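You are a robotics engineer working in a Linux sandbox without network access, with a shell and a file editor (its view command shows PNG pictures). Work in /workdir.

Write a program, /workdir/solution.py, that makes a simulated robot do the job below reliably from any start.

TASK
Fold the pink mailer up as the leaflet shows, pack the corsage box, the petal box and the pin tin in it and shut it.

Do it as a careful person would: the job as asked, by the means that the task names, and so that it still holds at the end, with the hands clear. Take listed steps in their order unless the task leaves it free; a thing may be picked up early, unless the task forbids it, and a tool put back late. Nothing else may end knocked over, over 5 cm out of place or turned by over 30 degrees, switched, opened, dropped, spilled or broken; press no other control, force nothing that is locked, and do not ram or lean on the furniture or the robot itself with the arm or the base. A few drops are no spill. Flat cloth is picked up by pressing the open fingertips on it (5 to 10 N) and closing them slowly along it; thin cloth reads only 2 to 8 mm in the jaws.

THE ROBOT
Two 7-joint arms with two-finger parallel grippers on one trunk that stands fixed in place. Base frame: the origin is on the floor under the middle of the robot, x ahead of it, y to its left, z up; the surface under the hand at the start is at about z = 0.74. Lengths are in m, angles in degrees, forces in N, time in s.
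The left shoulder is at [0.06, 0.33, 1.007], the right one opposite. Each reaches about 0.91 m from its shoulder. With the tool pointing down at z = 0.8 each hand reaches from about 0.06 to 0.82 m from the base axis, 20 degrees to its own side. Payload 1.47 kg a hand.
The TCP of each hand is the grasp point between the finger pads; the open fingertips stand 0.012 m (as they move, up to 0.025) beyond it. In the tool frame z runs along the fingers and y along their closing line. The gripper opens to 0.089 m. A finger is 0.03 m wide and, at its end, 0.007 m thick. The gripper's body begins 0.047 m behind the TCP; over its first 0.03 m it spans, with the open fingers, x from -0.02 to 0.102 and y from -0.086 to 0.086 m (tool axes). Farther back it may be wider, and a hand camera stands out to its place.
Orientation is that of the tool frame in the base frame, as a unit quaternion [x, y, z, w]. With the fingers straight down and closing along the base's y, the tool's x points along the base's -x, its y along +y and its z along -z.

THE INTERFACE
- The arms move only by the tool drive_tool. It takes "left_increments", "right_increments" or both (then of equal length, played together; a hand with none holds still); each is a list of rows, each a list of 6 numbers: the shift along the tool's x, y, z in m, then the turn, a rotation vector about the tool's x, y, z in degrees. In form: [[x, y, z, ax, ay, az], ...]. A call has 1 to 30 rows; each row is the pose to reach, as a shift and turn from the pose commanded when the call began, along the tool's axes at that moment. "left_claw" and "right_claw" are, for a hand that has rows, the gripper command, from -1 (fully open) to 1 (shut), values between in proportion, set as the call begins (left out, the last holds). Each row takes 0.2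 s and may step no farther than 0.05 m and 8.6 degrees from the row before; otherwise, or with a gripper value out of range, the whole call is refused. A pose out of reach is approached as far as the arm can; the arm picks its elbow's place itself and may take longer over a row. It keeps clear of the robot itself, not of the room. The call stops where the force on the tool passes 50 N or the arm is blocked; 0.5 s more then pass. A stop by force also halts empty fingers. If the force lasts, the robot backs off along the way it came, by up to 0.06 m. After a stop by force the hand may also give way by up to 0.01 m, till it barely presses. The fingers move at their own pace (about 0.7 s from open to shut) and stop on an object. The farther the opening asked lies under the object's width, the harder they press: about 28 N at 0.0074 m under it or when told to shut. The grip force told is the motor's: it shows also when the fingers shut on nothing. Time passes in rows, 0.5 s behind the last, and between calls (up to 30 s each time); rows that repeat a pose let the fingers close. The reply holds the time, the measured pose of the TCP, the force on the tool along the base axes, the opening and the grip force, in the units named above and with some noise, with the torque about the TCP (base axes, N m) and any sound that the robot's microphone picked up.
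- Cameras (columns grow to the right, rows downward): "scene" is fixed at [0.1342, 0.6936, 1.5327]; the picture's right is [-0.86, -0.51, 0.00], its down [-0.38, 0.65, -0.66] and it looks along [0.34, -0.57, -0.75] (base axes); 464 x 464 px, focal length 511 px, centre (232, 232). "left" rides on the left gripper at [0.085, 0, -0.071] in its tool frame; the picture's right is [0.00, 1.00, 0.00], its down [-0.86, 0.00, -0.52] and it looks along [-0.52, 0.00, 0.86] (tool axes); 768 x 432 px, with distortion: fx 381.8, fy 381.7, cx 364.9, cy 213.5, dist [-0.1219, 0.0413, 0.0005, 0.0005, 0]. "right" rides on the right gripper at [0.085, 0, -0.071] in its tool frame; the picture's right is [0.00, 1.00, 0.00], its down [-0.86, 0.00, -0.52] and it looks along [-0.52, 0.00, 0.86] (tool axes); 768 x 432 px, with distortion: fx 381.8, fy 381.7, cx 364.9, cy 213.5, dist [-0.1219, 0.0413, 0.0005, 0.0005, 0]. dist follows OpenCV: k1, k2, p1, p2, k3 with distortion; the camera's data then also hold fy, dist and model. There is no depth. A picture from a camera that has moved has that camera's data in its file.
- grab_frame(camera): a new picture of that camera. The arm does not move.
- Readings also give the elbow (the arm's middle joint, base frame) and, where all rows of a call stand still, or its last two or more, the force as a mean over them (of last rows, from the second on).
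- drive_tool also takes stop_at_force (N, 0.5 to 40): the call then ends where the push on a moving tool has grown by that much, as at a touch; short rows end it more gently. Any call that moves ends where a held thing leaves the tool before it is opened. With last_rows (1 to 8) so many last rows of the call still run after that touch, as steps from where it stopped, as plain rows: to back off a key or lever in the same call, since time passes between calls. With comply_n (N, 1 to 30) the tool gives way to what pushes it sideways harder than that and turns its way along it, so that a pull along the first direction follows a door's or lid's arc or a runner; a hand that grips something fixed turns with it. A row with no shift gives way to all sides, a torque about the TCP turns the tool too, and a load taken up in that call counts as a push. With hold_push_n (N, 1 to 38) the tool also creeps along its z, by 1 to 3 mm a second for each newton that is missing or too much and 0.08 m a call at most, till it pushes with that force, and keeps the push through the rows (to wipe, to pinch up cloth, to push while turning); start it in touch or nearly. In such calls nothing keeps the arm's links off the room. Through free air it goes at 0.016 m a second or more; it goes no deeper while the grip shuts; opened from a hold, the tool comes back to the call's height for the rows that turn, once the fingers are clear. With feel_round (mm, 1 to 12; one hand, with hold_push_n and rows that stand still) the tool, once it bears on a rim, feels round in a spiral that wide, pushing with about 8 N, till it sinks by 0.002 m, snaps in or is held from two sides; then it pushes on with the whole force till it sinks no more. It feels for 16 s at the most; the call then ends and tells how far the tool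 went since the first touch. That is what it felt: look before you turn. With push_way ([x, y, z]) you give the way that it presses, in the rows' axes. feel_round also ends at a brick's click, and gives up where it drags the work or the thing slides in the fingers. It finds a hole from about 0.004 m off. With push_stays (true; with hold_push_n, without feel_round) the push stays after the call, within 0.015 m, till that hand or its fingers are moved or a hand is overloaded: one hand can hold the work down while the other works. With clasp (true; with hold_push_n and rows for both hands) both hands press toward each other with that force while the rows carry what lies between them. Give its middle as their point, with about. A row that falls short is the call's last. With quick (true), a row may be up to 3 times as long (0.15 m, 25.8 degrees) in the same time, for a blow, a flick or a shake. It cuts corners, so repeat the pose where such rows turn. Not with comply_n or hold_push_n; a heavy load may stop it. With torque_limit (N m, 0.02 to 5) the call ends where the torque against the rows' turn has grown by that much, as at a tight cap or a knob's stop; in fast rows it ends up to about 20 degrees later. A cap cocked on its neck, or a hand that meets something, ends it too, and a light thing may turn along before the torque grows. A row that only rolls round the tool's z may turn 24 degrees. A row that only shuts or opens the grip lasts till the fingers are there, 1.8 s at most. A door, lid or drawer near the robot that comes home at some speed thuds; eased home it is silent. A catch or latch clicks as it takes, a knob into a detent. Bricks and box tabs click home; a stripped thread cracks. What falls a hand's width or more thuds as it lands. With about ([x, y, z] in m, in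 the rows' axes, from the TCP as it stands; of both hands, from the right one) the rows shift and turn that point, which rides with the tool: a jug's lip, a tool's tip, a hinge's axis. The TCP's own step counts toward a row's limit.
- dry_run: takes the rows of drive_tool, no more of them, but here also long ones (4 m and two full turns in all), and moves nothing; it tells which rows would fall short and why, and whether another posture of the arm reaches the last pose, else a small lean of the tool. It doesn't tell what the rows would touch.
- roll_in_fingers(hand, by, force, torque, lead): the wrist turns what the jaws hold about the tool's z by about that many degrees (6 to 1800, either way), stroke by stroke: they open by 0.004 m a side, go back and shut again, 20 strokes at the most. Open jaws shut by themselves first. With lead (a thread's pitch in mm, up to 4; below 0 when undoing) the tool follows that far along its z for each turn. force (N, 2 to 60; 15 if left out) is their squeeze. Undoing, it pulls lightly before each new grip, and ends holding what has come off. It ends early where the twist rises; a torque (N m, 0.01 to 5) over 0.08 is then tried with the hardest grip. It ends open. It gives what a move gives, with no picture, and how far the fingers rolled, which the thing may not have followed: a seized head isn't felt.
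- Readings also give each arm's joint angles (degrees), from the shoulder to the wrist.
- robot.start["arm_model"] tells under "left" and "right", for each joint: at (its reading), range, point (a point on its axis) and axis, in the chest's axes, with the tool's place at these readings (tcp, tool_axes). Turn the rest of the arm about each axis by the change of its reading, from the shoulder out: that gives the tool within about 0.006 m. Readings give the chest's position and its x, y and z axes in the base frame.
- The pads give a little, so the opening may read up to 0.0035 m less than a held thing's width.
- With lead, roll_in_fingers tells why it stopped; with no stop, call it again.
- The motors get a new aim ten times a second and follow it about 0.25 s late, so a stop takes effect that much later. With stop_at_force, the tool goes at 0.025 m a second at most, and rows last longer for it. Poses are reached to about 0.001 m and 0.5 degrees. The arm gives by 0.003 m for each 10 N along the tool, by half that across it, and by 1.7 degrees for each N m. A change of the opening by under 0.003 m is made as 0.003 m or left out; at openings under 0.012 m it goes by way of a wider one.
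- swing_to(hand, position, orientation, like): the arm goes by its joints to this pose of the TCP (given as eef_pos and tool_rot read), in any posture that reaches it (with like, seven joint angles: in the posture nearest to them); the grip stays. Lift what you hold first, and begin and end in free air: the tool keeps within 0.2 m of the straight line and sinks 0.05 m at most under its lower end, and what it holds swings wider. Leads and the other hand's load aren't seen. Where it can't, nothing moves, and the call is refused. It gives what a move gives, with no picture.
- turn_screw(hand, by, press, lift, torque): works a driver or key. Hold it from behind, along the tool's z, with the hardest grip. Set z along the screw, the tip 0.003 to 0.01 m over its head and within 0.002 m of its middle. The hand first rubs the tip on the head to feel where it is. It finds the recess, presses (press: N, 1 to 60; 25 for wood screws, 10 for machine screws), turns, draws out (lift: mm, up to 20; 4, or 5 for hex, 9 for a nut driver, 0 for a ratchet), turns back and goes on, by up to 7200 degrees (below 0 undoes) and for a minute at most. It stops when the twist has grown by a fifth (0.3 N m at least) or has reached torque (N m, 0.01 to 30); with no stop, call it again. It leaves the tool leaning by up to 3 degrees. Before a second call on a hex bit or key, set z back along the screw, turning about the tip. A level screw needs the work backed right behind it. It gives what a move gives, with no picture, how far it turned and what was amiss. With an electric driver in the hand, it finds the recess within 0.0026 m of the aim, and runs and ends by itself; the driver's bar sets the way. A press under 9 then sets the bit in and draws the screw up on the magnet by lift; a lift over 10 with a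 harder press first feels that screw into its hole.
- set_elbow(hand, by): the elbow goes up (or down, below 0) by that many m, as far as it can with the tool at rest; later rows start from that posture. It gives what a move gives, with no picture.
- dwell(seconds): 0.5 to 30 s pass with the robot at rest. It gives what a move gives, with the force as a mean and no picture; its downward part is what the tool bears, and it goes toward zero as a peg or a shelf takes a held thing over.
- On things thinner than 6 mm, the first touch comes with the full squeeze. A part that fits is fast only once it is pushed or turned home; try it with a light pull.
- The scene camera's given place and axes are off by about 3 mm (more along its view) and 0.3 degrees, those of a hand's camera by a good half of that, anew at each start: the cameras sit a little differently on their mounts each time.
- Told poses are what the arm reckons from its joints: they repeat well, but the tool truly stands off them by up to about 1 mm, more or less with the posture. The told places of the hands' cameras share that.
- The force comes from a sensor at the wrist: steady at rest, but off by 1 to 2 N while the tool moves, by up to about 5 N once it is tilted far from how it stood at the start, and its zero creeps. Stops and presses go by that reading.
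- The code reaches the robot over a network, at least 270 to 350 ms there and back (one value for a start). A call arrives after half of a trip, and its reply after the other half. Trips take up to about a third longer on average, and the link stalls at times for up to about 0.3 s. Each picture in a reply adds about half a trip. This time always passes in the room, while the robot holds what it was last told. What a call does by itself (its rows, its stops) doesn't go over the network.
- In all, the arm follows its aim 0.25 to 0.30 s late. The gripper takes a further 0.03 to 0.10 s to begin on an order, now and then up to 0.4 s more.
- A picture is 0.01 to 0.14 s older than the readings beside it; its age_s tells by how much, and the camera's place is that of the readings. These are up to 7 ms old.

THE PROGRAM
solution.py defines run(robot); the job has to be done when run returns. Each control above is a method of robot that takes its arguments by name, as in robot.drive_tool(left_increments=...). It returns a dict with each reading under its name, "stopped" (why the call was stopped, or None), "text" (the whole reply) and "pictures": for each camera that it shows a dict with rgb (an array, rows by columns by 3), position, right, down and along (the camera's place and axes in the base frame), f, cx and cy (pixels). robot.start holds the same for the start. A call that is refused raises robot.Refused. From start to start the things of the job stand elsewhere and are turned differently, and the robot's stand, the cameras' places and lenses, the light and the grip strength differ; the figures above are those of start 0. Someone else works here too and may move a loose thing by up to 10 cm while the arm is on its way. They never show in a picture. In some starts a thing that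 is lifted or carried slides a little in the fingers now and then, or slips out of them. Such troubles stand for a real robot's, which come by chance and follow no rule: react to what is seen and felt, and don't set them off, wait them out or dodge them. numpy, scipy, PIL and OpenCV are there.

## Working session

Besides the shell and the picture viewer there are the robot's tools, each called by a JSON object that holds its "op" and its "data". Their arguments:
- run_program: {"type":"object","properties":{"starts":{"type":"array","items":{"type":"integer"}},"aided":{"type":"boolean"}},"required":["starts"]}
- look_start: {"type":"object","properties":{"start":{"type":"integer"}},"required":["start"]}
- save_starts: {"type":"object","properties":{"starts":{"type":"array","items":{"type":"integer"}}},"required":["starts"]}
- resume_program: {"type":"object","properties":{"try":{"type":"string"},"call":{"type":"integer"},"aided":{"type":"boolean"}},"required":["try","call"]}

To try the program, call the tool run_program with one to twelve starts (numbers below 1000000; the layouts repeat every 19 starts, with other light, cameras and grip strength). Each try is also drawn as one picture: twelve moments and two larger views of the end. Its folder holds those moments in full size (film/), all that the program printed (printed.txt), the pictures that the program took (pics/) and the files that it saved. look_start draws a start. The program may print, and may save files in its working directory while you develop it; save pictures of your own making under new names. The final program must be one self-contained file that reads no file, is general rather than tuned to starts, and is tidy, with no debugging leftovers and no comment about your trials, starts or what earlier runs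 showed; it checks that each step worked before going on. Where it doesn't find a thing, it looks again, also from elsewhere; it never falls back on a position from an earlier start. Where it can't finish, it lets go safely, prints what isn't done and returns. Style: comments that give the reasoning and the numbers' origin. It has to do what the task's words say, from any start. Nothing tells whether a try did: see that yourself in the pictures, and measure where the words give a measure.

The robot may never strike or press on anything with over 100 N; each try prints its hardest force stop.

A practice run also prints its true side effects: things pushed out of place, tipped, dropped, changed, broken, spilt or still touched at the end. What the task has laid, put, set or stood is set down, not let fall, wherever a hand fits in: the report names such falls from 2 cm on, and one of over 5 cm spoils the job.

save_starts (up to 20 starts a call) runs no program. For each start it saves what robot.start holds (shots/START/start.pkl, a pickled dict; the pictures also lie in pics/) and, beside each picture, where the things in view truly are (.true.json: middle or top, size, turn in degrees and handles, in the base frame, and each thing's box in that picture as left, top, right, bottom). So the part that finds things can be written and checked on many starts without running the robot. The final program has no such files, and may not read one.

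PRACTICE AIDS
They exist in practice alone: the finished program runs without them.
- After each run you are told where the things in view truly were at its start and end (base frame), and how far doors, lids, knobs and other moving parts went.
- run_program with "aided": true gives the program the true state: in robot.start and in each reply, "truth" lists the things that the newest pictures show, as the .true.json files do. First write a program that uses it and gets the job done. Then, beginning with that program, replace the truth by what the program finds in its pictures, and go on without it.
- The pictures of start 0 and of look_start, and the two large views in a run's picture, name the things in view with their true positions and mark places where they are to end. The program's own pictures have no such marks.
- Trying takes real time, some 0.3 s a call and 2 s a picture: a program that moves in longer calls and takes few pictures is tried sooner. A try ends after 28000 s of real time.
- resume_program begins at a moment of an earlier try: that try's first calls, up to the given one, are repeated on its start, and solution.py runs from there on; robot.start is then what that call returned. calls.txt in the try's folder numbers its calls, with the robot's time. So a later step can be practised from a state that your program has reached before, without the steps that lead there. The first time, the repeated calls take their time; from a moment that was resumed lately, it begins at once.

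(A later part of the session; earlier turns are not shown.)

View /tmp/m.png

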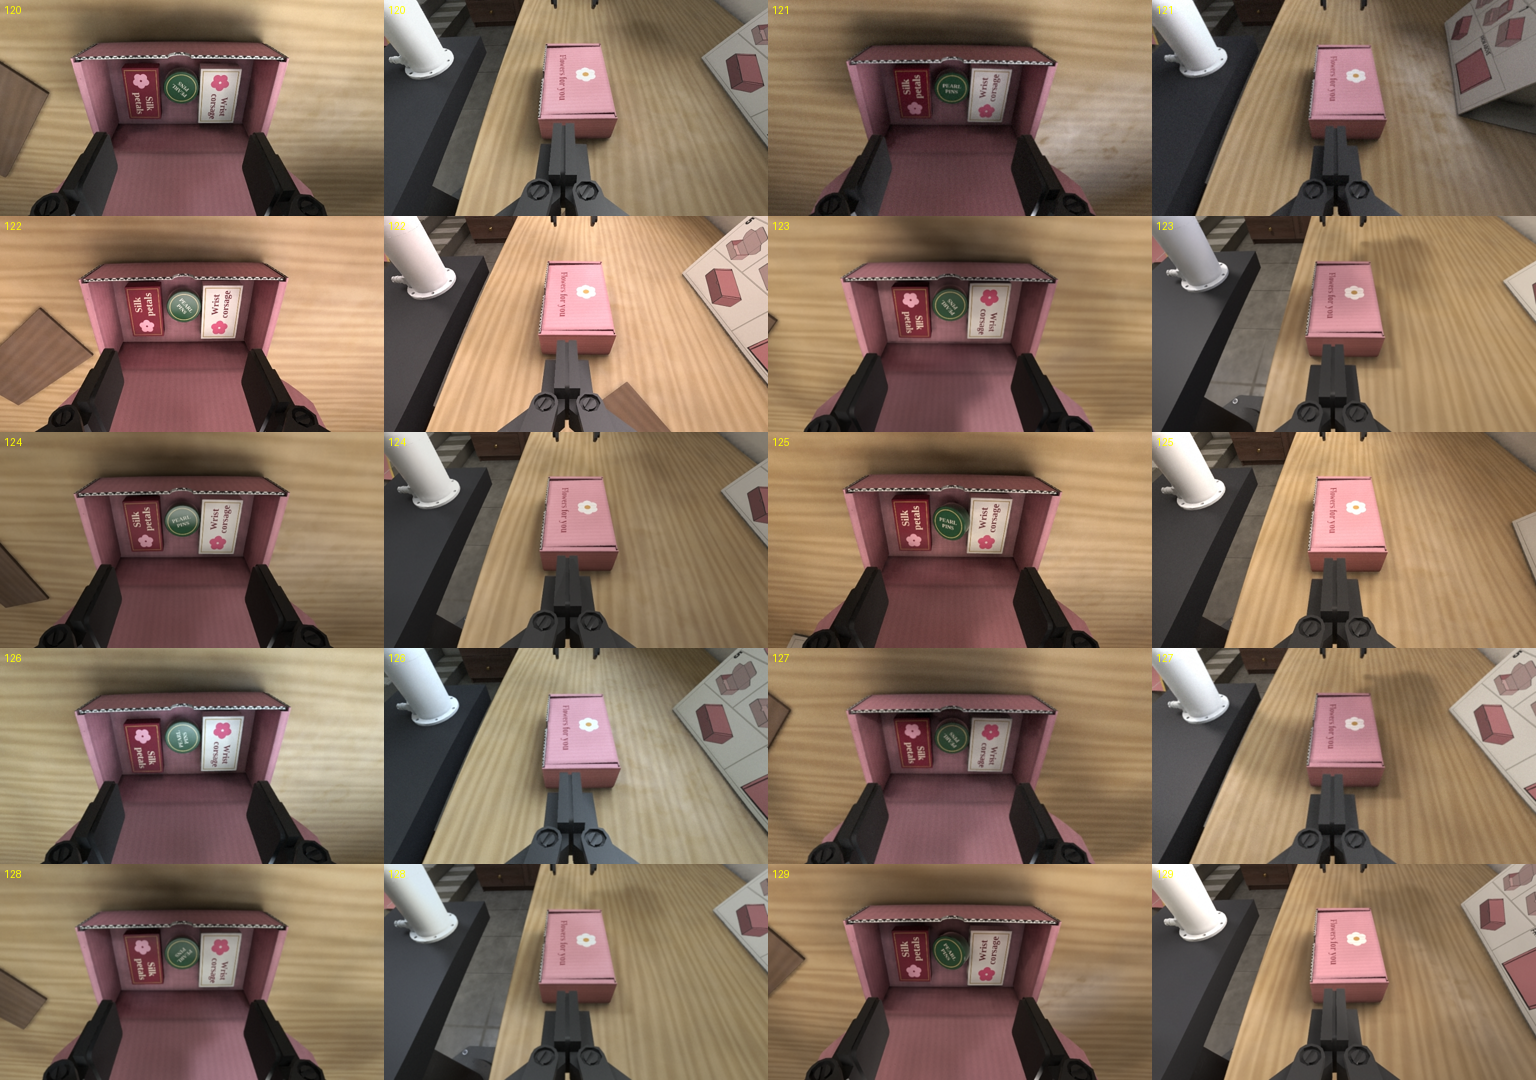

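{"op": "run_program", "data": {"starts": [130,131,132,133,134,135,136,137,138]}}

```text
start 130: the program ran to its end; ended at 723 s after 343 calls; force stops 0; side effects: none; picture: runs/089_start130/film.png
truly, at the start (base frame, m): pink mailer middle [0.447, 0.142, 0.741], turned -112.0 degrees; corsage box middle [0.571, -0.187, 0.756], turned -1.0 degrees; pink mailer inside top [0.45, 0.141, 0.743], turned -112.0 degrees; petal box middle [0.569, -0.272, 0.755], turned -1.0 degrees; pin tin middle [0.567, -0.357, 0.754], turned -1.0 degrees; order board middle [0.569, -0.272, 0.743], turned -1.0 degrees; pink mailer back wall middle [0.533, 0.107, 0.741], turned to -0.0 degrees (shut 90.0, open 0.0); pink mailer front wall middle [0.361, 0.177, 0.741], turned to 0.0 degrees (shut 90.0, open 0.0); pink mailer right outer wall middle [0.397, 0.017, 0.741], turned to 0.0 degrees (shut 90.0, open 0.0); pink mailer right back ear middle [0.484, -0.01, 0.741], turned to 0.0 degrees (shut 90.0, open 0.0); pink mailer right wall top middle [0.384, -0.016, 0.741], turned to 0.0 degrees (shut 90.0, open 0.0); pink mailer right front ear middle [0.314, 0.058, 0.741], turned to -0.0 degrees (shut 90.0, open 0.0); pink mailer left outer wall middle [0.497, 0.267, 0.741], turned to 0.0 degrees (shut 90.0, open 0.0); pink mailer left back ear middle [0.579, 0.226, 0.741], turned to 0.0 degrees (shut 90.0, open 0.0); pink mailer lid middle [0.618, 0.074, 0.741], turned to 0.0 degrees (shut 90.0, open 0.0); pink mailer right inner wall middle [0.371, -0.047, 0.741], turned to 0.0 degrees (shut 90.0, open 0.0)
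truly, at the end (base frame, m): pink mailer left wall top middle [0.445, 0.308, 0.804], turned to 92.7 degrees (shut 90.0, open 0.0); pink mailer left outer wall middle [0.445, 0.311, 0.773], turned to 89.6 degrees (shut 90.0, open 0.0); pink mailer left lid wing middle [0.445, 0.3, 0.779], turned to 89.0 degrees (shut 90.0, open 0.0); pink mailer left inner wall middle [0.445, 0.304, 0.773], turned to 86.6 degrees (shut 90.0, open 0.0); pink mailer right wall top middle [0.448, 0.107, 0.805], turned to 89.8 degrees (shut 90.0, open 0.0); pink mailer lid middle [0.447, 0.207, 0.802], turned to 91.5 degrees (shut 90.0, open 0.0); pink mailer right outer wall middle [0.448, 0.104, 0.773], turned to 89.6 degrees (shut 90.0, open 0.0); pink mailer back wall middle [0.507, 0.208, 0.773], turned to 90.7 degrees (shut 90.0, open 0.0); pink mailer tuck flap middle [0.387, 0.207, 0.772], turned to 88.1 degrees (shut 90.0, open 0.0); pink mailer front wall middle [0.384, 0.206, 0.773], turned to 89.7 degrees (shut 90.0, open 0.0); pink mailer right inner wall middle [0.448, 0.111, 0.774], turned to 89.5 degrees (shut 90.0, open 0.0); pink mailer right lid wing middle [0.448, 0.121, 0.779], turned to 103.1 degrees (shut 90.0, open 0.0); order board middle [0.569, -0.272, 0.743], turned -1.0 degrees
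truly, parts that move: pink mailer back wall turns from 90 (shut) to 0 (open) degrees: -0 at the start, -0 to 163.2 on the way, 90.7 at the end; pink mailer front wall turns from 90 (shut) to 0 (open) degrees: 0 at the start, 0 to 160.7 on the way, 89.7 at the end; pink mailer right outer wall turns from 90 (shut) to 0 (open) degrees: 0 at the start, 0 to 90.4 on the way, 89.6 at the end; pink mailer right back ear turns from 90 (shut) to 0 (open) degrees: 0 at the start, -40.4 to 157.2 on the way, 89.5 at the end; pink mailer right wall top turns from 90 (shut) to 0 (open) degrees: 0 at the start, 0 to 98.8 on the way, 89.8 at the end; pink mailer right front ear turns from 90 (shut) to 0 (open) degrees: -0 at the start, -76.4 to 163.9 on the way, 89.5 at the end; pink mailer left outer wall turns from 90 (shut) to 0 (open) degrees: 0 at the start, 0 to 90.4 on the way, 89.6 at the end; pink mailer left back ear turns from 90 (shut) to 0 (open) degrees: 0 at the start, -78.8 to 160.1 on the way, 89.6 at the end
The mailer is folded, packed and shut.

start 131: the program ran to its end; ended at 738 s after 353 calls; force stops 0; side effects: none; picture: runs/089_start131/film.png
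truly, at the start (base frame, m): pink mailer middle [0.394, -0.008, 0.741], turned -124.0 degrees; corsage box middle [0.385, -0.398, 0.756], turned 121.0 degrees; pink mailer inside top [0.398, -0.01, 0.743], turned -124.0 degrees; petal box middle [0.458, -0.355, 0.755], turned 121.0 degrees; pin tin middle [0.531, -0.311, 0.754], turned 121.0 degrees; pink mailer left back ear middle [0.541, 0.047, 0.741], turned to 0.0 degrees (shut 90.0, open 0.0); pink mailer left lid wing middle [0.613, -0.014, 0.741], turned to 0.0 degrees (shut 90.0, open 0.0); pink mailer left outer wall middle [0.469, 0.104, 0.741], turned to 0.0 degrees (shut 90.0, open 0.0); pink mailer back wall middle [0.472, -0.06, 0.741], turned to -0.0 degrees (shut 90.0, open 0.0); pink mailer left wall top middle [0.488, 0.133, 0.741], turned to 0.0 degrees (shut 90.0, open 0.0); pink mailer lid middle [0.548, -0.11, 0.741], turned to 0.0 degrees (shut 90.0, open 0.0); pink mailer left inner wall middle [0.507, 0.162, 0.741], turned to 0.0 degrees (shut 90.0, open 0.0); pink mailer tuck flap middle [0.621, -0.159, 0.741], turned to -0.0 degrees (shut 90.0, open 0.0); pink mailer left front ear middle [0.388, 0.149, 0.741], turned to -0.0 degrees (shut 90.0, open 0.0); order board middle [0.458, -0.355, 0.743], turned 121.0 degrees; pink mailer front wall middle [0.317, 0.043, 0.741], turned to 0.0 degrees (shut 90.0, open 0.0)
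truly, at the end (base frame, m): pink mailer left wall top middle [0.444, 0.307, 0.805], turned to 90.2 degrees (shut 90.0, open 0.0); pink mailer left outer wall middle [0.444, 0.311, 0.773], turned to 89.6 degrees (shut 90.0, open 0.0); pink mailer left lid wing middle [0.445, 0.299, 0.779], turned to 89.1 degrees (shut 90.0, open 0.0); pink mailer left inner wall middle [0.444, 0.303, 0.773], turned to 89.1 degrees (shut 90.0, open 0.0); pink mailer right wall top middle [0.447, 0.107, 0.804], turned to 91.1 degrees (shut 90.0, open 0.0); pink mailer lid middle [0.447, 0.207, 0.802], turned to 91.5 degrees (shut 90.0, open 0.0); pink mailer right outer wall middle [0.448, 0.104, 0.773], turned to 89.6 degrees (shut 90.0, open 0.0); pink mailer tuck flap middle [0.387, 0.206, 0.772], turned to 88.1 degrees (shut 90.0, open 0.0); pink mailer front wall middle [0.384, 0.206, 0.773], turned to 89.7 degrees (shut 90.0, open 0.0); pink mailer back wall middle [0.507, 0.208, 0.773], turned to 90.7 degrees (shut 90.0, open 0.0); pink mailer right inner wall middle [0.447, 0.111, 0.773], turned to 88.2 degrees (shut 90.0, open 0.0); pink mailer right lid wing middle [0.448, 0.12, 0.779], turned to 103.2 degrees (shut 90.0, open 0.0); order board middle [0.458, -0.355, 0.743], turned 121.0 degrees
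truly, parts that move: pink mailer left back ear turns from 90 (shut) to 0 (open) degrees: 0 at the start, -59.9 to 158.2 on the way, 89.5 at the end; pink mailer left lid wing turns from 90 (shut) to 0 (open) degrees: 0 at the start, 0 to 162.6 on the way, 89.1 at the end; pink mailer left outer wall turns from 90 (shut) to 0 (open) degrees: 0 at the start, 0 to 90.4 on the way, 89.6 at the end; pink mailer back wall turns from 90 (shut) to 0 (open) degrees: -0 at the start, -0.1 to 157.9 on the way, 90.7 at the end; pink mailer left wall top turns from 90 (shut) to 0 (open) degrees: 0 at the start, 0 to 98.9 on the way, 90.2 at the end; pink mailer lid turns from 90 (shut) to 0 (open) degrees: 0 at the start, -71.8 to 91.5 on the way, 91.5 at the end; pink mailer left inner wall turns from 90 (shut) to 0 (open) degrees: 0 at the start, 0 to 110 on the way, 89.1 at the end; pink mailer tuck flap turns from 90 (shut) to 0 (open) degrees: -0 at the start, -0.3 to 147.7 on the way, 88.1 at the end
The mailer is folded, packed and shut.

start 132: the program ran to its end; ended at 705 s after 351 calls; force stops 0; side effects: none; picture: runs/089_start132/film.png
truly, at the start (base frame, m): pink mailer middle [0.408, 0.145, 0.741], turned -70.0 degrees; corsage box middle [0.47, -0.239, 0.756], turned -132.0 degrees; pink mailer inside top [0.412, 0.147, 0.743], turned -70.0 degrees; petal box middle [0.407, -0.183, 0.755], turned -132.0 degrees; pin tin middle [0.343, -0.127, 0.754], turned -132.0 degrees; pink mailer back wall middle [0.495, 0.177, 0.741], turned to -0.0 degrees (shut 90.0, open 0.0); order board middle [0.407, -0.183, 0.743], turned -132.0 degrees; pink mailer front wall middle [0.321, 0.114, 0.741], turned to 0.0 degrees (shut 90.0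, open 0.0); pink mailer right outer wall middle [0.454, 0.018, 0.741], turned to 0.0 degrees (shut 90.0, open 0.0); pink mailer right back ear middle [0.537, 0.057, 0.741], turned to 0.0 degrees (shut 90.0, open 0.0); pink mailer left outer wall middle [0.362, 0.272, 0.741], turned to 0.0 degrees (shut 90.0, open 0.0); pink mailer left back ear middle [0.451, 0.296, 0.741], turned to 0.0 degrees (shut 90.0, open 0.0); pink mailer lid middle [0.581, 0.208, 0.741], turned to 0.0 degrees (shut 90.0, open 0.0); pink mailer right wall top middle [0.466, -0.014, 0.741], turned to 0.0 degrees (shut 90.0, open 0.0); pink mailer right front ear middle [0.365, -0.006, 0.741], turned to -0.0 degrees (shut 90.0, open 0.0); pink mailer right inner wall middle [0.477, -0.047, 0.741], turned to 0.0 degrees (shut 90.0, open 0.0)
truly, at the end (base frame, m): pink mailer middle [0.445, 0.208, 0.741], turned -89.0 degrees; pink mailer left wall top middle [0.444, 0.308, 0.804], turned to 93.0 degrees (shut 90.0, open 0.0); pink mailer left outer wall middle [0.444, 0.311, 0.773], turned to 89.6 degrees (shut 90.0, open 0.0); pink mailer left lid wing middle [0.445, 0.3, 0.779], turned to 89.0 degrees (shut 90.0, open 0.0); pink mailer left inner wall middle [0.444, 0.304, 0.773], turned to 86.3 degrees (shut 90.0, open 0.0); pink mailer right wall top middle [0.446, 0.107, 0.804], turned to 92.7 degrees (shut 90.0, open 0.0); pink mailer lid middle [0.446, 0.208, 0.802], turned to 91.5 degrees (shut 90.0, open 0.0); pink mailer right outer wall middle [0.446, 0.104, 0.773], turned to 89.6 degrees (shut 90.0, open 0.0); pink mailer tuck flap middle [0.387, 0.207, 0.772], turned to 88.1 degrees (shut 90.0, open 0.0); pink mailer back wall middle [0.506, 0.208, 0.773], turned to 90.7 degrees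 (shut 90.0, open 0.0); pink mailer front wall middle [0.384, 0.207, 0.773], turned to 89.7 degrees (shut 90.0, open 0.0); pink mailer right inner wall middle [0.446, 0.111, 0.773], turned to 86.6 degrees (shut 90.0, open 0.0); pink mailer right lid wing middle [0.447, 0.121, 0.779], turned to 103.2 degrees (shut 90.0, open 0.0); order board middle [0.407, -0.183, 0.743], turned -132.0 degrees
truly, parts that move: pink mailer back wall turns from 90 (shut) to 0 (open) degrees: -0 at the start, -0.2 to 163.4 on the way, 90.7 at the end; pink mailer front wall turns from 90 (shut) to 0 (open) degrees: 0 at the start, 0 to 161 on the way, 89.7 at the end; pink mailer right outer wall turns from 90 (shut) to 0 (open) degrees: 0 at the start, -0.7 to 90.4 on the way, 89.6 at the end; pink mailer right back ear turns from 90 (shut) to 0 (open) degrees: 0 at the start, -42.6 to 156.9 on the way, 89.6 at the end; pink mailer left outer wall turns from 90 (shut) to 0 (open) degrees: 0 at the start, 0 to 90.4 on the way, 89.6 at the end; pink mailer left back ear turns from 90 (shut) to 0 (open) degrees: 0 at the start, -78.8 to 157.4 on the way, 89.6 at the end; pink mailer lid turns from 90 (shut) to 0 (open) degrees: 0 at the start, -79 to 91.5 on the way, 91.5 at the end; pink mailer right wall top turns from 90 (shut) to 0 (open) degrees: 0 at the start, 0 to 99 on the way, 92.7 at the end
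The mailer is folded, packed and shut.

start 133: the program ran to its end; ended at 688 s after 337 calls; force stops 0; side effects: none; picture: runs/089_start133/film.png
truly, at the start (base frame, m): pink mailer middle [0.419, 0.2, 0.741], turned -79.0 degrees; corsage box middle [0.517, -0.177, 0.756], turned -90.0 degrees; pink mailer inside top [0.423, 0.201, 0.743], turned -79.0 degrees; petal box middle [0.432, -0.177, 0.755], turned -90.0 degrees; pin tin middle [0.347, -0.177, 0.754], turned -90.0 degrees; order board middle [0.432, -0.177, 0.743], turned -90.0 degrees; pink mailer left lid wing middle [0.58, 0.347, 0.741], turned to 0.0 degrees (shut 90.0, open 0.0); pink mailer left back ear middle [0.486, 0.342, 0.741], turned to 0.0 degrees (shut 90.0, open 0.0); pink mailer lid middle [0.6, 0.234, 0.741], turned to 0.0 degrees (shut 90.0, open 0.0); pink mailer back wall middle [0.511, 0.217, 0.741], turned to -0.0 degrees (shut 90.0, open 0.0); pink mailer tuck flap middle [0.687, 0.25, 0.741], turned to -0.0 degrees (shut 90.0, open 0.0); pink mailer left outer wall middle [0.394, 0.333, 0.741], turned to 0.0 degrees (shut 90.0, open 0.0); pink mailer right inner wall middle [0.456, -0.001, 0.741], turned to 0.0 degrees (shut 90.0, open 0.0); pink mailer left wall top middle [0.388, 0.367, 0.741], turned to 0.0 degrees (shut 90.0, open 0.0); pink mailer left inner wall middle [0.382, 0.401, 0.741], turned to 0.0 degrees (shut 90.0, open 0.0); pink mailer right lid wing middle [0.622, 0.12, 0.741], turned to 0.0 degrees (shut 90.0, open 0.0)
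truly, at the end (base frame, m): pink mailer middle [0.44, 0.203, 0.741], turned -89.0 degrees; pink mailer left wall top middle [0.439, 0.303, 0.804], turned to 93.0 degrees (shut 90.0, open 0.0); pink mailer left outer wall middle [0.439, 0.306, 0.773], turned to 89.6 degrees (shut 90.0, open 0.0); pink mailer left lid wing middle [0.44, 0.295, 0.779], turned to 89.0 degrees (shut 90.0, open 0.0); pink mailer left inner wall middle [0.439, 0.299, 0.773], turned to 86.3 degrees (shut 90.0, open 0.0); pink mailer right wall top middle [0.442, 0.102, 0.804], turned to 92.4 degrees (shut 90.0, open 0.0); pink mailer lid middle [0.441, 0.203, 0.802], turned to 91.5 degrees (shut 90.0, open 0.0); pink mailer right outer wall middle [0.442, 0.099, 0.773], turned to 89.6 degrees (shut 90.0, open 0.0); pink mailer tuck flap middle [0.382, 0.202, 0.772], turned to 88.1 degrees (shut 90.0, open 0.0); pink mailer right inner wall middle [0.442, 0.106, 0.773], turned to 86.9 degrees (shut 90.0, open 0.0); pink mailer back wall middle [0.502, 0.204, 0.773], turned to 90.7 degrees (shut 90.0, open 0.0); pink mailer front wall middle [0.379, 0.201, 0.773], turned to 89.7 degrees (shut 90.0, open 0.0); pink mailer right lid wing middle [0.443, 0.116, 0.779], turned to 103.2 degrees (shut 90.0, open 0.0); order board middle [0.432, -0.177, 0.743], turned -90.0 degrees
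truly, parts that move: pink mailer left lid wing turns from 90 (shut) to 0 (open) degrees: 0 at the start, 0 to 162.5 on the way, 89 at the end; pink mailer left back ear turns from 90 (shut) to 0 (open) degrees: 0 at the start, -78.8 to 159.3 on the way, 89.6 at the end; pink mailer lid turns from 90 (shut) to 0 (open) degrees: 0 at the start, -78.4 to 91.5 on the way, 91.5 at the end; pink mailer back wall turns from 90 (shut) to 0 (open) degrees: -0 at the start, -0.1 to 163.4 on the way, 90.7 at the end; pink mailer tuck flap turns from 90 (shut) to 0 (open) degrees: -0 at the start, -0 to 148.3 on the way, 88.1 at the end; pink mailer left outer wall turns from 90 (shut) to 0 (open) degrees: 0 at the start, 0 to 90.4 on the way, 89.6 at the end; pink mailer right inner wall turns from 90 (shut) to 0 (open) degrees: 0 at the start, 0 to 109.6 on the way, 86.9 at the end; pink mailer left wall top turns from 90 (shut) to 0 (open) degrees: 0 at the start, 0 to 98.8 on the way, 93 at the end
The mailer is folded, packed and shut.

start 134: the program ran to its end; ended at 149 s after 99 calls; force stops 0; side effects: none; picture: runs/089_start134/film.png
truly, at the start (base frame, m): pink mailer middle [0.343, 0.181, 0.741], turned -123.0 degrees; corsage box middle [0.448, -0.217, 0.756], turned 93.0 degrees; pink mailer inside top [0.346, 0.179, 0.743], turned -123.0 degrees; petal box middle [0.533, -0.214, 0.755], turned 93.0 degrees; pin tin middle [0.618, -0.21, 0.754], turned 93.0 degrees; order board middle [0.533, -0.214, 0.743], turned 93.0 degrees; pink mailer back wall middle [0.421, 0.13, 0.741], turned to -0.0 degrees (shut 90.0, open 0.0); pink mailer right back ear middle [0.351, 0.024, 0.741], turned to 0.0 degrees (shut 90.0, open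 0.0); pink mailer right outer wall middle [0.269, 0.068, 0.741], turned to 0.0 degrees (shut 90.0, open 0.0); pink mailer right lid wing middle [0.436, -0.017, 0.741], turned to 0.0 degrees (shut 90.0, open 0.0); pink mailer lid middle [0.498, 0.08, 0.741], turned to 0.0 degrees (shut 90.0, open 0.0); pink mailer front wall middle [0.265, 0.231, 0.741], turned to 0.0 degrees (shut 90.0, open 0.0); pink mailer right wall top middle [0.25, 0.038, 0.741], turned to 0.0 degrees (shut 90.0, open 0.0); pink mailer left back ear middle [0.489, 0.238, 0.741], turned to 0.0 degrees (shut 90.0, open 0.0); pink mailer left outer wall middle [0.417, 0.294, 0.741], turned to 0.0 degrees (shut 90.0, open 0.0); pink mailer right front ear middle [0.197, 0.124, 0.741], turned to -0.0 degrees (shut 90.0, open 0.0)
truly, at the end (base frame, m): pink mailer middle [0.345, 0.203, 0.741], turned -90.0 degrees; pink mailer inside top [0.349, 0.203, 0.743], turned -90.0 degrees; pin tin middle [0.618, -0.21, 0.754], turned 93.0 degrees; pink mailer left inner wall middle [0.345, 0.407, 0.742], turned to -0.0 degrees (shut 90.0, open 0.0); pink mailer right inner wall middle [0.346, -0.001, 0.742], turned to -0.0 degrees (shut 90.0, open 0.0); pink mailer left wall top middle [0.345, 0.373, 0.742], turned to 0.4 degrees (shut 90.0, open 0.0); pink mailer right wall top middle [0.346, 0.033, 0.742], turned to 0.5 degrees (shut 90.0, open 0.0); pink mailer left back ear middle [0.436, 0.33, 0.742], turned to 0.1 degrees (shut 90.0, open 0.0); pink mailer left outer wall middle [0.345, 0.338, 0.742], turned to 0.0 degrees (shut 90.0, open 0.0); pink mailer right back ear middle [0.437, 0.076, 0.742], turned to 0.0 degrees (shut 90.0, open 0.0); pink mailer right outer wall middle [0.345, 0.068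, 0.742], turned to 0.0 degrees (shut 90.0, open 0.0); order board middle [0.533, -0.214, 0.743], turned 93.0 degrees; pink mailer left lid wing middle [0.53, 0.319, 0.742], turned to 0.1 degrees (shut 90.0, open 0.0); pink mailer right lid wing middle [0.531, 0.088, 0.742], turned to 0.1 degrees (shut 90.0, open 0.0); pink mailer left front ear middle [0.253, 0.33, 0.742], turned to 0.0 degrees (shut 90.0, open 0.0); pink mailer right front ear middle [0.254, 0.075, 0.742], turned to 0.1 degrees (shut 90.0, open 0.0)
truly, parts that move: pink mailer back wall turns from 90 (shut) to 0 (open) degrees: -0 at the start, -0 to -0 on the way, 0 at the end; pink mailer right back ear turns from 90 (shut) to 0 (open) degrees: 0 at the start, 0 to 0 on the way, 0 at the end; pink mailer right outer wall turns from 90 (shut) to 0 (open) degrees: 0 at the start, 0 to 0 on the way, 0 at the end; pink mailer right lid wing turns from 90 (shut) to 0 (open) degrees: 0 at the start, 0 to 0.1 on the way, 0.1 at the end; pink mailer lid turns from 90 (shut) to 0 (open) degrees: 0 at the start, 0 to 0 on the way, 0 at the end; pink mailer front wall turns from 90 (shut) to 0 (open) degrees: 0 at the start, 0 to 0.1 on the way, 0.1 at the end; pink mailer right wall top turns from 90 (shut) to 0 (open) degrees: 0 at the start, 0 to 0.5 on the way, 0.5 at the end; pink mailer left back ear turns from 90 (shut) to 0 (open) degrees: 0 at the start, 0 to 0.1 on the way, 0.1 at the end
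lifting the front wall: out of reach, approached as far as the arm can: row 6 (row 6: the arm would meet the robot's body; short by 0.015 m and 0.0 degrees); looking again
lifting the front wall: out of reach, approached as far as the arm can: row 11 (row 11: the arm would meet the robot's body; short by 0.013 m and 0.0 degrees); looking again
lifting the front wall: swing_to was refused: it found no way there; nothing moved; looking again
lifting the front wall: out of reach, approached as far as the arm can: row 11 (row 11: the arm would meet the robot's body; short by 0.013 m and 0.0 degrees); looking again
Stopped: lifting the front wall did not work. Not done: folding the mailer, packing, shutting the mailer.

start 135: the program ran to its end; ended at 728 s after 347 calls; force stops 0; side effects: none; picture: runs/089_start135/film.png
truly, at the start (base frame, m): pink mailer middle [0.372, 0.109, 0.741], turned -110.0 degrees; corsage box middle [0.432, -0.273, 0.756], turned 82.0 degrees; pink mailer inside top [0.375, 0.108, 0.743], turned -110.0 degrees; petal box middle [0.516, -0.285, 0.755], turned 82.0 degrees; pin tin middle [0.6, -0.296, 0.754], turned 82.0 degrees; pink mailer back wall middle [0.459, 0.078, 0.741], turned to -0.0 degrees (shut 90.0, open 0.0); pink mailer left back ear middle [0.501, 0.198, 0.741], turned to 0.0 degrees (shut 90.0, open 0.0); pink mailer lid middle [0.545, 0.047, 0.741], turned to 0.0 degrees (shut 90.0, open 0.0); pink mailer left outer wall middle [0.417, 0.236, 0.741], turned to 0.0 degrees (shut 90.0, open 0.0); pink mailer left lid wing middle [0.585, 0.156, 0.741], turned to 0.0 degrees (shut 90.0, open 0.0); pink mailer right back ear middle [0.415, -0.042, 0.741], turned to 0.0 degrees (shut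 90.0, open 0.0); pink mailer left wall top middle [0.428, 0.269, 0.741], turned to 0.0 degrees (shut 90.0, open 0.0); pink mailer front wall middle [0.284, 0.14, 0.741], turned to 0.0 degrees (shut 90.0, open 0.0); pink mailer right outer wall middle [0.326, -0.018, 0.741], turned to 0.0 degrees (shut 90.0, open 0.0); pink mailer right lid wing middle [0.508, -0.062, 0.741], turned to 0.0 degrees (shut 90.0, open 0.0); pink mailer left inner wall middle [0.44, 0.301, 0.741], turned to 0.0 degrees (shut 90.0, open 0.0)
truly, at the end (base frame, m): pink mailer left wall top middle [0.438, 0.308, 0.804], turned to 92.3 degrees (shut 90.0, open 0.0); pink mailer left outer wall middle [0.438, 0.311, 0.773], turned to 89.6 degrees (shut 90.0, open 0.0); pink mailer left lid wing middle [0.439, 0.3, 0.779], turned to 89.0 degrees (shut 90.0, open 0.0); pink mailer left inner wall middle [0.438, 0.304, 0.773], turned to 87.1 degrees (shut 90.0, open 0.0); pink mailer right wall top middle [0.444, 0.108, 0.805], turned to 87.7 degrees (shut 90.0, open 0.0); pink mailer lid middle [0.442, 0.208, 0.802], turned to 91.5 degrees (shut 90.0, open 0.0); pink mailer tuck flap middle [0.382, 0.206, 0.772], turned to 88.1 degrees (shut 90.0, open 0.0); pink mailer back wall middle [0.502, 0.209, 0.773], turned to 90.7 degrees (shut 90.0, open 0.0); pink mailer front wall middle [0.379, 0.206, 0.773], turned to 89.7 degrees (shut 90.0, open 0.0); pink mailer right outer wall middle [0.444, 0.104, 0.773], turned to 89.6 degrees (shut 90.0, open 0.0); pink mailer right inner wall middle [0.444, 0.111, 0.774], turned to 91.7 degrees (shut 90.0, open 0.0); pink mailer right lid wing middle [0.444, 0.121, 0.779], turned to 103.2 degrees (shut 90.0, open 0.0); order board middle [0.516,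 -0.285, 0.743], turned 82.0 degrees
truly, parts that move: pink mailer back wall turns from 90 (shut) to 0 (open) degrees: -0 at the start, -0.4 to 163.7 on the way, 90.7 at the end; pink mailer left back ear turns from 90 (shut) to 0 (open) degrees: 0 at the start, -78.8 to 163.2 on the way, 89.6 at the end; pink mailer lid turns from 90 (shut) to 0 (open) degrees: 0 at the start, -79 to 91.5 on the way, 91.5 at the end; pink mailer left outer wall turns from 90 (shut) to 0 (open) degrees: 0 at the start, 0 to 90.4 on the way, 89.6 at the end; pink mailer left lid wing turns from 90 (shut) to 0 (open) degrees: 0 at the start, 0 to 161.4 on the way, 89 at the end; pink mailer right back ear turns from 90 (shut) to 0 (open) degrees: 0 at the start, -42.7 to 156.1 on the way, 89.5 at the end; pink mailer left wall top turns from 90 (shut) to 0 (open) degrees: 0 at the start, 0 to 99.2 on the way, 92.3 at the end; pink mailer front wall turns from 90 (shut) to 0 (open) degrees: 0 at the start, 0 to 161.7 on the way, 89.7 at the end
The mailer is folded, packed and shut.

start 136: the program ran to its end; ended at 923 s after 451 calls; force stops 0; side effects: none; picture: runs/089_start136/film.png
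truly, at the start (base frame, m): pink mailer middle [0.479, 0.035, 0.741], turned -137.0 degrees; corsage box middle [0.331, -0.241, 0.756], turned 68.0 degrees; pink mailer inside top [0.481, 0.032, 0.743], turned -137.0 degrees; petal box middle [0.41, -0.272, 0.755], turned 68.0 degrees; pin tin middle [0.489, -0.303, 0.754], turned 68.0 degrees; pink mailer front wall middle [0.415, 0.102, 0.741], turned to 0.0 degrees (shut 90.0, open 0.0); pink mailer back wall middle [0.543, -0.033, 0.741], turned to -0.0 degrees (shut 90.0, open 0.0); pink mailer left outer wall middle [0.577, 0.128, 0.741], turned to 0.0 degrees (shut 90.0, open 0.0); pink mailer left front ear middle [0.508, 0.189, 0.741], turned to -0.0 degrees (shut 90.0, open 0.0); pink mailer right outer wall middle [0.381, -0.058, 0.741], turned to 0.0 degrees (shut 90.0, open 0.0); pink mailer right front ear middle [0.323, 0.014, 0.741], turned to -0.0 degrees (shut 90.0, open 0.0); order board middle [0.41, -0.272, 0.743], turned 68.0 degrees; pink mailer left wall top middle [0.602, 0.152, 0.741], turned to 0.0 degrees (shut 90.0, open 0.0); pink mailer right wall top middle [0.355, -0.082, 0.741], turned to 0.0 degrees (shut 90.0, open 0.0); pink mailer left back ear middle [0.634, 0.056, 0.741], turned to 0.0 degrees (shut 90.0, open 0.0); pink mailer right back ear middle [0.449, -0.119, 0.741], turned to 0.0 degrees (shut 90.0, open 0.0)
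truly, at the end (base frame, m): pink mailer middle [0.443, 0.218, 0.741], turned -89.0 degrees; pink mailer left wall top middle [0.44, 0.318, 0.804], turned to 92.3 degrees (shut 90.0, open 0.0); pink mailer left outer wall middle [0.44, 0.321, 0.773], turned to 89.6 degrees (shut 90.0, open 0.0); pink mailer left lid wing middle [0.441, 0.31, 0.779], turned to 89.0 degrees (shut 90.0, open 0.0); pink mailer left inner wall middle [0.441, 0.314, 0.773], turned to 87.0 degrees (shut 90.0, open 0.0); pink mailer right wall top middle [0.445, 0.118, 0.804], turned to 90.5 degrees (shut 90.0, open 0.0); pink mailer lid middle [0.444, 0.218, 0.802], turned to 91.5 degrees (shut 90.0, open 0.0); pink mailer right outer wall middle [0.445, 0.114, 0.773], turned to 89.6 degrees (shut 90.0, open 0.0); pink mailer back wall middle [0.504, 0.219, 0.773], turned to 90.7 degrees (shut 90.0, open 0.0); pink mailer tuck flap middle [0.384, 0.216, 0.772], turned to 88.1 degrees (shut 90.0, open 0.0); pink mailer front wall middle [0.381, 0.216, 0.773], turned to 89.7 degrees (shut 90.0, open 0.0); pink mailer right inner wall middle [0.445, 0.121, 0.773], turned to 88.9 degrees (shut 90.0, open 0.0); pink mailer right lid wing middle [0.446, 0.131, 0.779], turned to 103.2 degrees (shut 90.0, open 0.0); order board middle [0.41, -0.272, 0.743], turned 68.0 degrees
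truly, parts that move: pink mailer front wall turns from 90 (shut) to 0 (open) degrees: 0 at the start, 0 to 160.4 on the way, 89.7 at the end; pink mailer back wall turns from 90 (shut) to 0 (open) degrees: -0 at the start, -0.5 to 163 on the way, 90.7 at the end; pink mailer left outer wall turns from 90 (shut) to 0 (open) degrees: 0 at the start, 0 to 90.4 on the way, 89.6 at the end; pink mailer left front ear turns from 90 (shut) to 0 (open) degrees: -0 at the start, -75.2 to 163.4 on the way, 89.5 at the end; pink mailer right outer wall turns from 90 (shut) to 0 (open) degrees: 0 at the start, -0.1 to 90.4 on the way, 89.6 at the end; pink mailer right front ear turns from 90 (shut) to 0 (open) degrees: -0 at the start, -75.2 to 163.9 on the way, 89.5 at the end; pink mailer left wall top turns from 90 (shut) to 0 (open) degrees: 0 at the start, 0 to 98.8 on the way, 92.3 at the end; pink mailer right wall top turns from 90 (shut) to 0 (open) degrees: 0 at the start, 0 to 98.8 on the way, 90.5 at the end
The mailer is folded, packed and shut.

start 137: the program ran to its end; ended at 742 s after 364 calls; force stops 0; side effects: none; picture: runs/089_start137/film.png
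truly, at the start (base frame, m): pink mailer middle [0.585, 0.284, 0.741], turned -40.0 degrees; corsage box middle [0.614, -0.275, 0.756], turned -147.0 degrees; pink mailer inside top [0.588, 0.287, 0.743], turned -40.0 degrees; petal box middle [0.567, -0.204, 0.755], turned -147.0 degrees; pin tin middle [0.521, -0.132, 0.754], turned -147.0 degrees; order board middle [0.567, -0.204, 0.743], turned -147.0 degrees; pink mailer left front ear middle [0.428, 0.295, 0.741], turned to -0.0 degrees (shut 90.0, open 0.0); pink mailer left outer wall middle [0.481, 0.371, 0.741], turned to 0.0 degrees (shut 90.0, open 0.0); pink mailer front wall middle [0.525, 0.213, 0.741], turned to 0.0 degrees (shut 90.0, open 0.0); pink mailer left wall top middle [0.455, 0.393, 0.741], turned to 0.0 degrees (shut 90.0, open 0.0); pink mailer left inner wall middle [0.428, 0.415, 0.741], turned to 0.0 degrees (shut 90.0, open 0.0); pink mailer left back ear middle [0.546, 0.436, 0.741], turned to 0.0 degrees (shut 90.0, open 0.0); pink mailer back wall middle [0.645, 0.355, 0.741], turned to -0.0 degrees (shut 90.0, open 0.0); pink mailer right front ear middle [0.624, 0.132, 0.741], turned to -0.0 degrees (shut 90.0, open 0.0); pink mailer right outer wall middle [0.688, 0.197, 0.741], turned to 0.0 degrees (shut 90.0, open 0.0); pink mailer left lid wing middle [0.616, 0.5, 0.741], turned to 0.0 degrees (shut 90.0, open 0.0)
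truly, at the end (base frame, m): pink mailer middle [0.446, 0.207, 0.741], turned -89.0 degrees; pink mailer left wall top middle [0.445, 0.307, 0.804], turned to 92.7 degrees (shut 90.0, open 0.0); pink mailer left outer wall middle [0.445, 0.311, 0.773], turned to 89.6 degrees (shut 90.0, open 0.0); pink mailer left lid wing middle [0.446, 0.3, 0.779], turned to 89.0 degrees (shut 90.0, open 0.0); pink mailer left inner wall middle [0.445, 0.304, 0.773], turned to 86.6 degrees (shut 90.0, open 0.0); pink mailer right wall top middle [0.447, 0.107, 0.804], turned to 93.1 degrees (shut 90.0, open 0.0); pink mailer lid middle [0.447, 0.207, 0.802], turned to 91.5 degrees (shut 90.0, open 0.0); pink mailer right outer wall middle [0.447, 0.104, 0.773], turned to 89.6 degrees (shut 90.0, open 0.0); pink mailer back wall middle [0.507, 0.208, 0.773], turned to 90.7 degrees (shut 90.0, open 0.0); pink mailer tuck flap middle [0.387, 0.207, 0.772], turned to 88.1 degrees (shut 90.0, open 0.0); pink mailer front wall middle [0.384, 0.207, 0.773], turned to 89.7 degrees (shut 90.0, open 0.0); pink mailer right inner wall middle [0.447, 0.111, 0.773], turned to 86.2 degrees (shut 90.0, open 0.0); pink mailer right lid wing middle [0.447, 0.121, 0.779], turned to 103.2 degrees (shut 90.0, open 0.0); order board middle [0.567, -0.204, 0.743], turned -147.0 degrees
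truly, parts that move: pink mailer left front ear turns from 90 (shut) to 0 (open) degrees: -0 at the start, -78.6 to 160.5 on the way, 89.5 at the end; pink mailer left outer wall turns from 90 (shut) to 0 (open) degrees: 0 at the start, 0 to 90.4 on the way, 89.6 at the end; pink mailer front wall turns from 90 (shut) to 0 (open) degrees: 0 at the start, -0.5 to 161.3 on the way, 89.7 at the end; pink mailer left wall top turns from 90 (shut) to 0 (open) degrees: 0 at the start, 0 to 98.7 on the way, 92.7 at the end; pink mailer left inner wall turns from 90 (shut) to 0 (open) degrees: 0 at the start, 0 to 110.7 on the way, 86.6 at the end; pink mailer left back ear turns from 90 (shut) to 0 (open) degrees: 0 at the start, -78.8 to 163.5 on the way, 89.6 at the end; pink mailer back wall turns from 90 (shut) to 0 (open) degrees: -0 at the start, -0.2 to 163.3 on the way, 90.7 at the end; pink mailer right front ear turns from 90 (shut) to 0 (open) degrees: -0 at the start, -78.6 to 167.1 on the way, 89.5 at the end
The mailer is folded, packed and shut.

start 138: the program ran to its end; ended at 709 s after 351 calls; force stops 0; side effects: none; picture: runs/089_start138/film.png
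truly, at the start (base frame, m): pink mailer middle [0.473, 0.147, 0.741], turned -62.0 degrees; corsage box middle [0.603, -0.161, 0.756], turned -25.0 degrees; pink mailer inside top [0.477, 0.149, 0.743], turned -62.0 degrees; petal box middle [0.567, -0.239, 0.755], turned -25.0 degrees; pin tin middle [0.532, -0.316, 0.754], turned -25.0 degrees; pink mailer front wall middle [0.391, 0.103, 0.741], turned to 0.0 degrees (shut 90.0, open 0.0); pink mailer left outer wall middle [0.41, 0.266, 0.741], turned to 0.0 degrees (shut 90.0, open 0.0); pink mailer left front ear middle [0.332, 0.216, 0.741], turned to -0.0 degrees (shut 90.0, open 0.0); pink mailer left wall top middle [0.393, 0.297, 0.741], turned to 0.0 degrees (shut 90.0, open 0.0); pink mailer back wall middle [0.555, 0.191, 0.741], turned to -0.0 degrees (shut 90.0, open 0.0); pink mailer left back ear middle [0.494, 0.303, 0.741], turned to 0.0 degrees (shut 90.0, open 0.0); pink mailer left inner wall middle [0.377, 0.327, 0.741], turned to 0.0 degrees (shut 90.0, open 0.0); pink mailer right outer wall middle [0.537, 0.028, 0.741], turned to 0.0 degrees (shut 90.0, open 0.0); pink mailer right front ear middle [0.452, -0.008, 0.741], turned to -0.0 degrees (shut 90.0, open 0.0); pink mailer right back ear middle [0.614, 0.078, 0.741], turned to 0.0 degrees (shut 90.0, open 0.0); pink mailer lid middle [0.636, 0.234, 0.741], turned to -0.0 degrees (shut 90.0, open 0.0)
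truly, at the end (base frame, m): pink mailer left wall top middle [0.45, 0.308, 0.804], turned to 92.7 degrees (shut 90.0, open 0.0); pink mailer left outer wall middle [0.45, 0.311, 0.773], turned to 89.6 degrees (shut 90.0, open 0.0); pink mailer left lid wing middle [0.451, 0.3, 0.779], turned to 89.0 degrees (shut 90.0, open 0.0); pink mailer left inner wall middle [0.45, 0.304, 0.773], turned to 86.6 degrees (shut 90.0, open 0.0); pink mailer right wall top middle [0.451, 0.107, 0.804], turned to 92.6 degrees (shut 90.0, open 0.0); pink mailer lid middle [0.452, 0.208, 0.802], turned to 91.5 degrees (shut 90.0, open 0.0); pink mailer right outer wall middle [0.451, 0.104, 0.773], turned to 89.6 degrees (shut 90.0, open 0.0); pink mailer back wall middle [0.512, 0.208, 0.773], turned to 90.7 degrees (shut 90.0, open 0.0); pink mailer tuck flap middle [0.392, 0.207, 0.772], turned to 88.1 degrees (shut 90.0, open 0.0); pink mailer right inner wall middle [0.451, 0.111, 0.773], turned to 86.8 degrees (shut 90.0, open 0.0); pink mailer front wall middle [0.389, 0.207, 0.773], turned to 89.7 degrees (shut 90.0, open 0.0); pink mailer right lid wing middle [0.452, 0.121, 0.779], turned to 103.2 degrees (shut 90.0, open 0.0); order board middle [0.567, -0.239, 0.743], turned -25.0 degrees
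truly, parts that move: pink mailer front wall turns from 90 (shut) to 0 (open) degrees: 0 at the start, -0.1 to 160.9 on the way, 89.7 at the end; pink mailer left outer wall turns from 90 (shut) to 0 (open) degrees: 0 at the start, 0 to 90.4 on the way, 89.6 at the end; pink mailer left front ear turns from 90 (shut) to 0 (open) degrees: -0 at the start, -77.1 to 166.5 on the way, 89.5 at the end; pink mailer left wall top turns from 90 (shut) to 0 (open) degrees: 0 at the start, 0 to 98 on the way, 92.7 at the end; pink mailer back wall turns from 90 (shut) to 0 (open) degrees: -0 at the start, -0.2 to 161.4 on the way, 90.7 at the end; pink mailer left back ear turns from 90 (shut) to 0 (open) degrees: 0 at the start, -71.7 to 156.4 on the way, 89.6 at the end; pink mailer left inner wall turns from 90 (shut) to 0 (open) degrees: 0 at the start, 0 to 109.7 on the way, 86.6 at the end; pink mailer right outer wall turns from 90 (shut) to 0 (open) degrees: 0 at the start, -0.1 to 90.4 on the way, 89.6 at the end
The mailer is folded, packed and shut.
```

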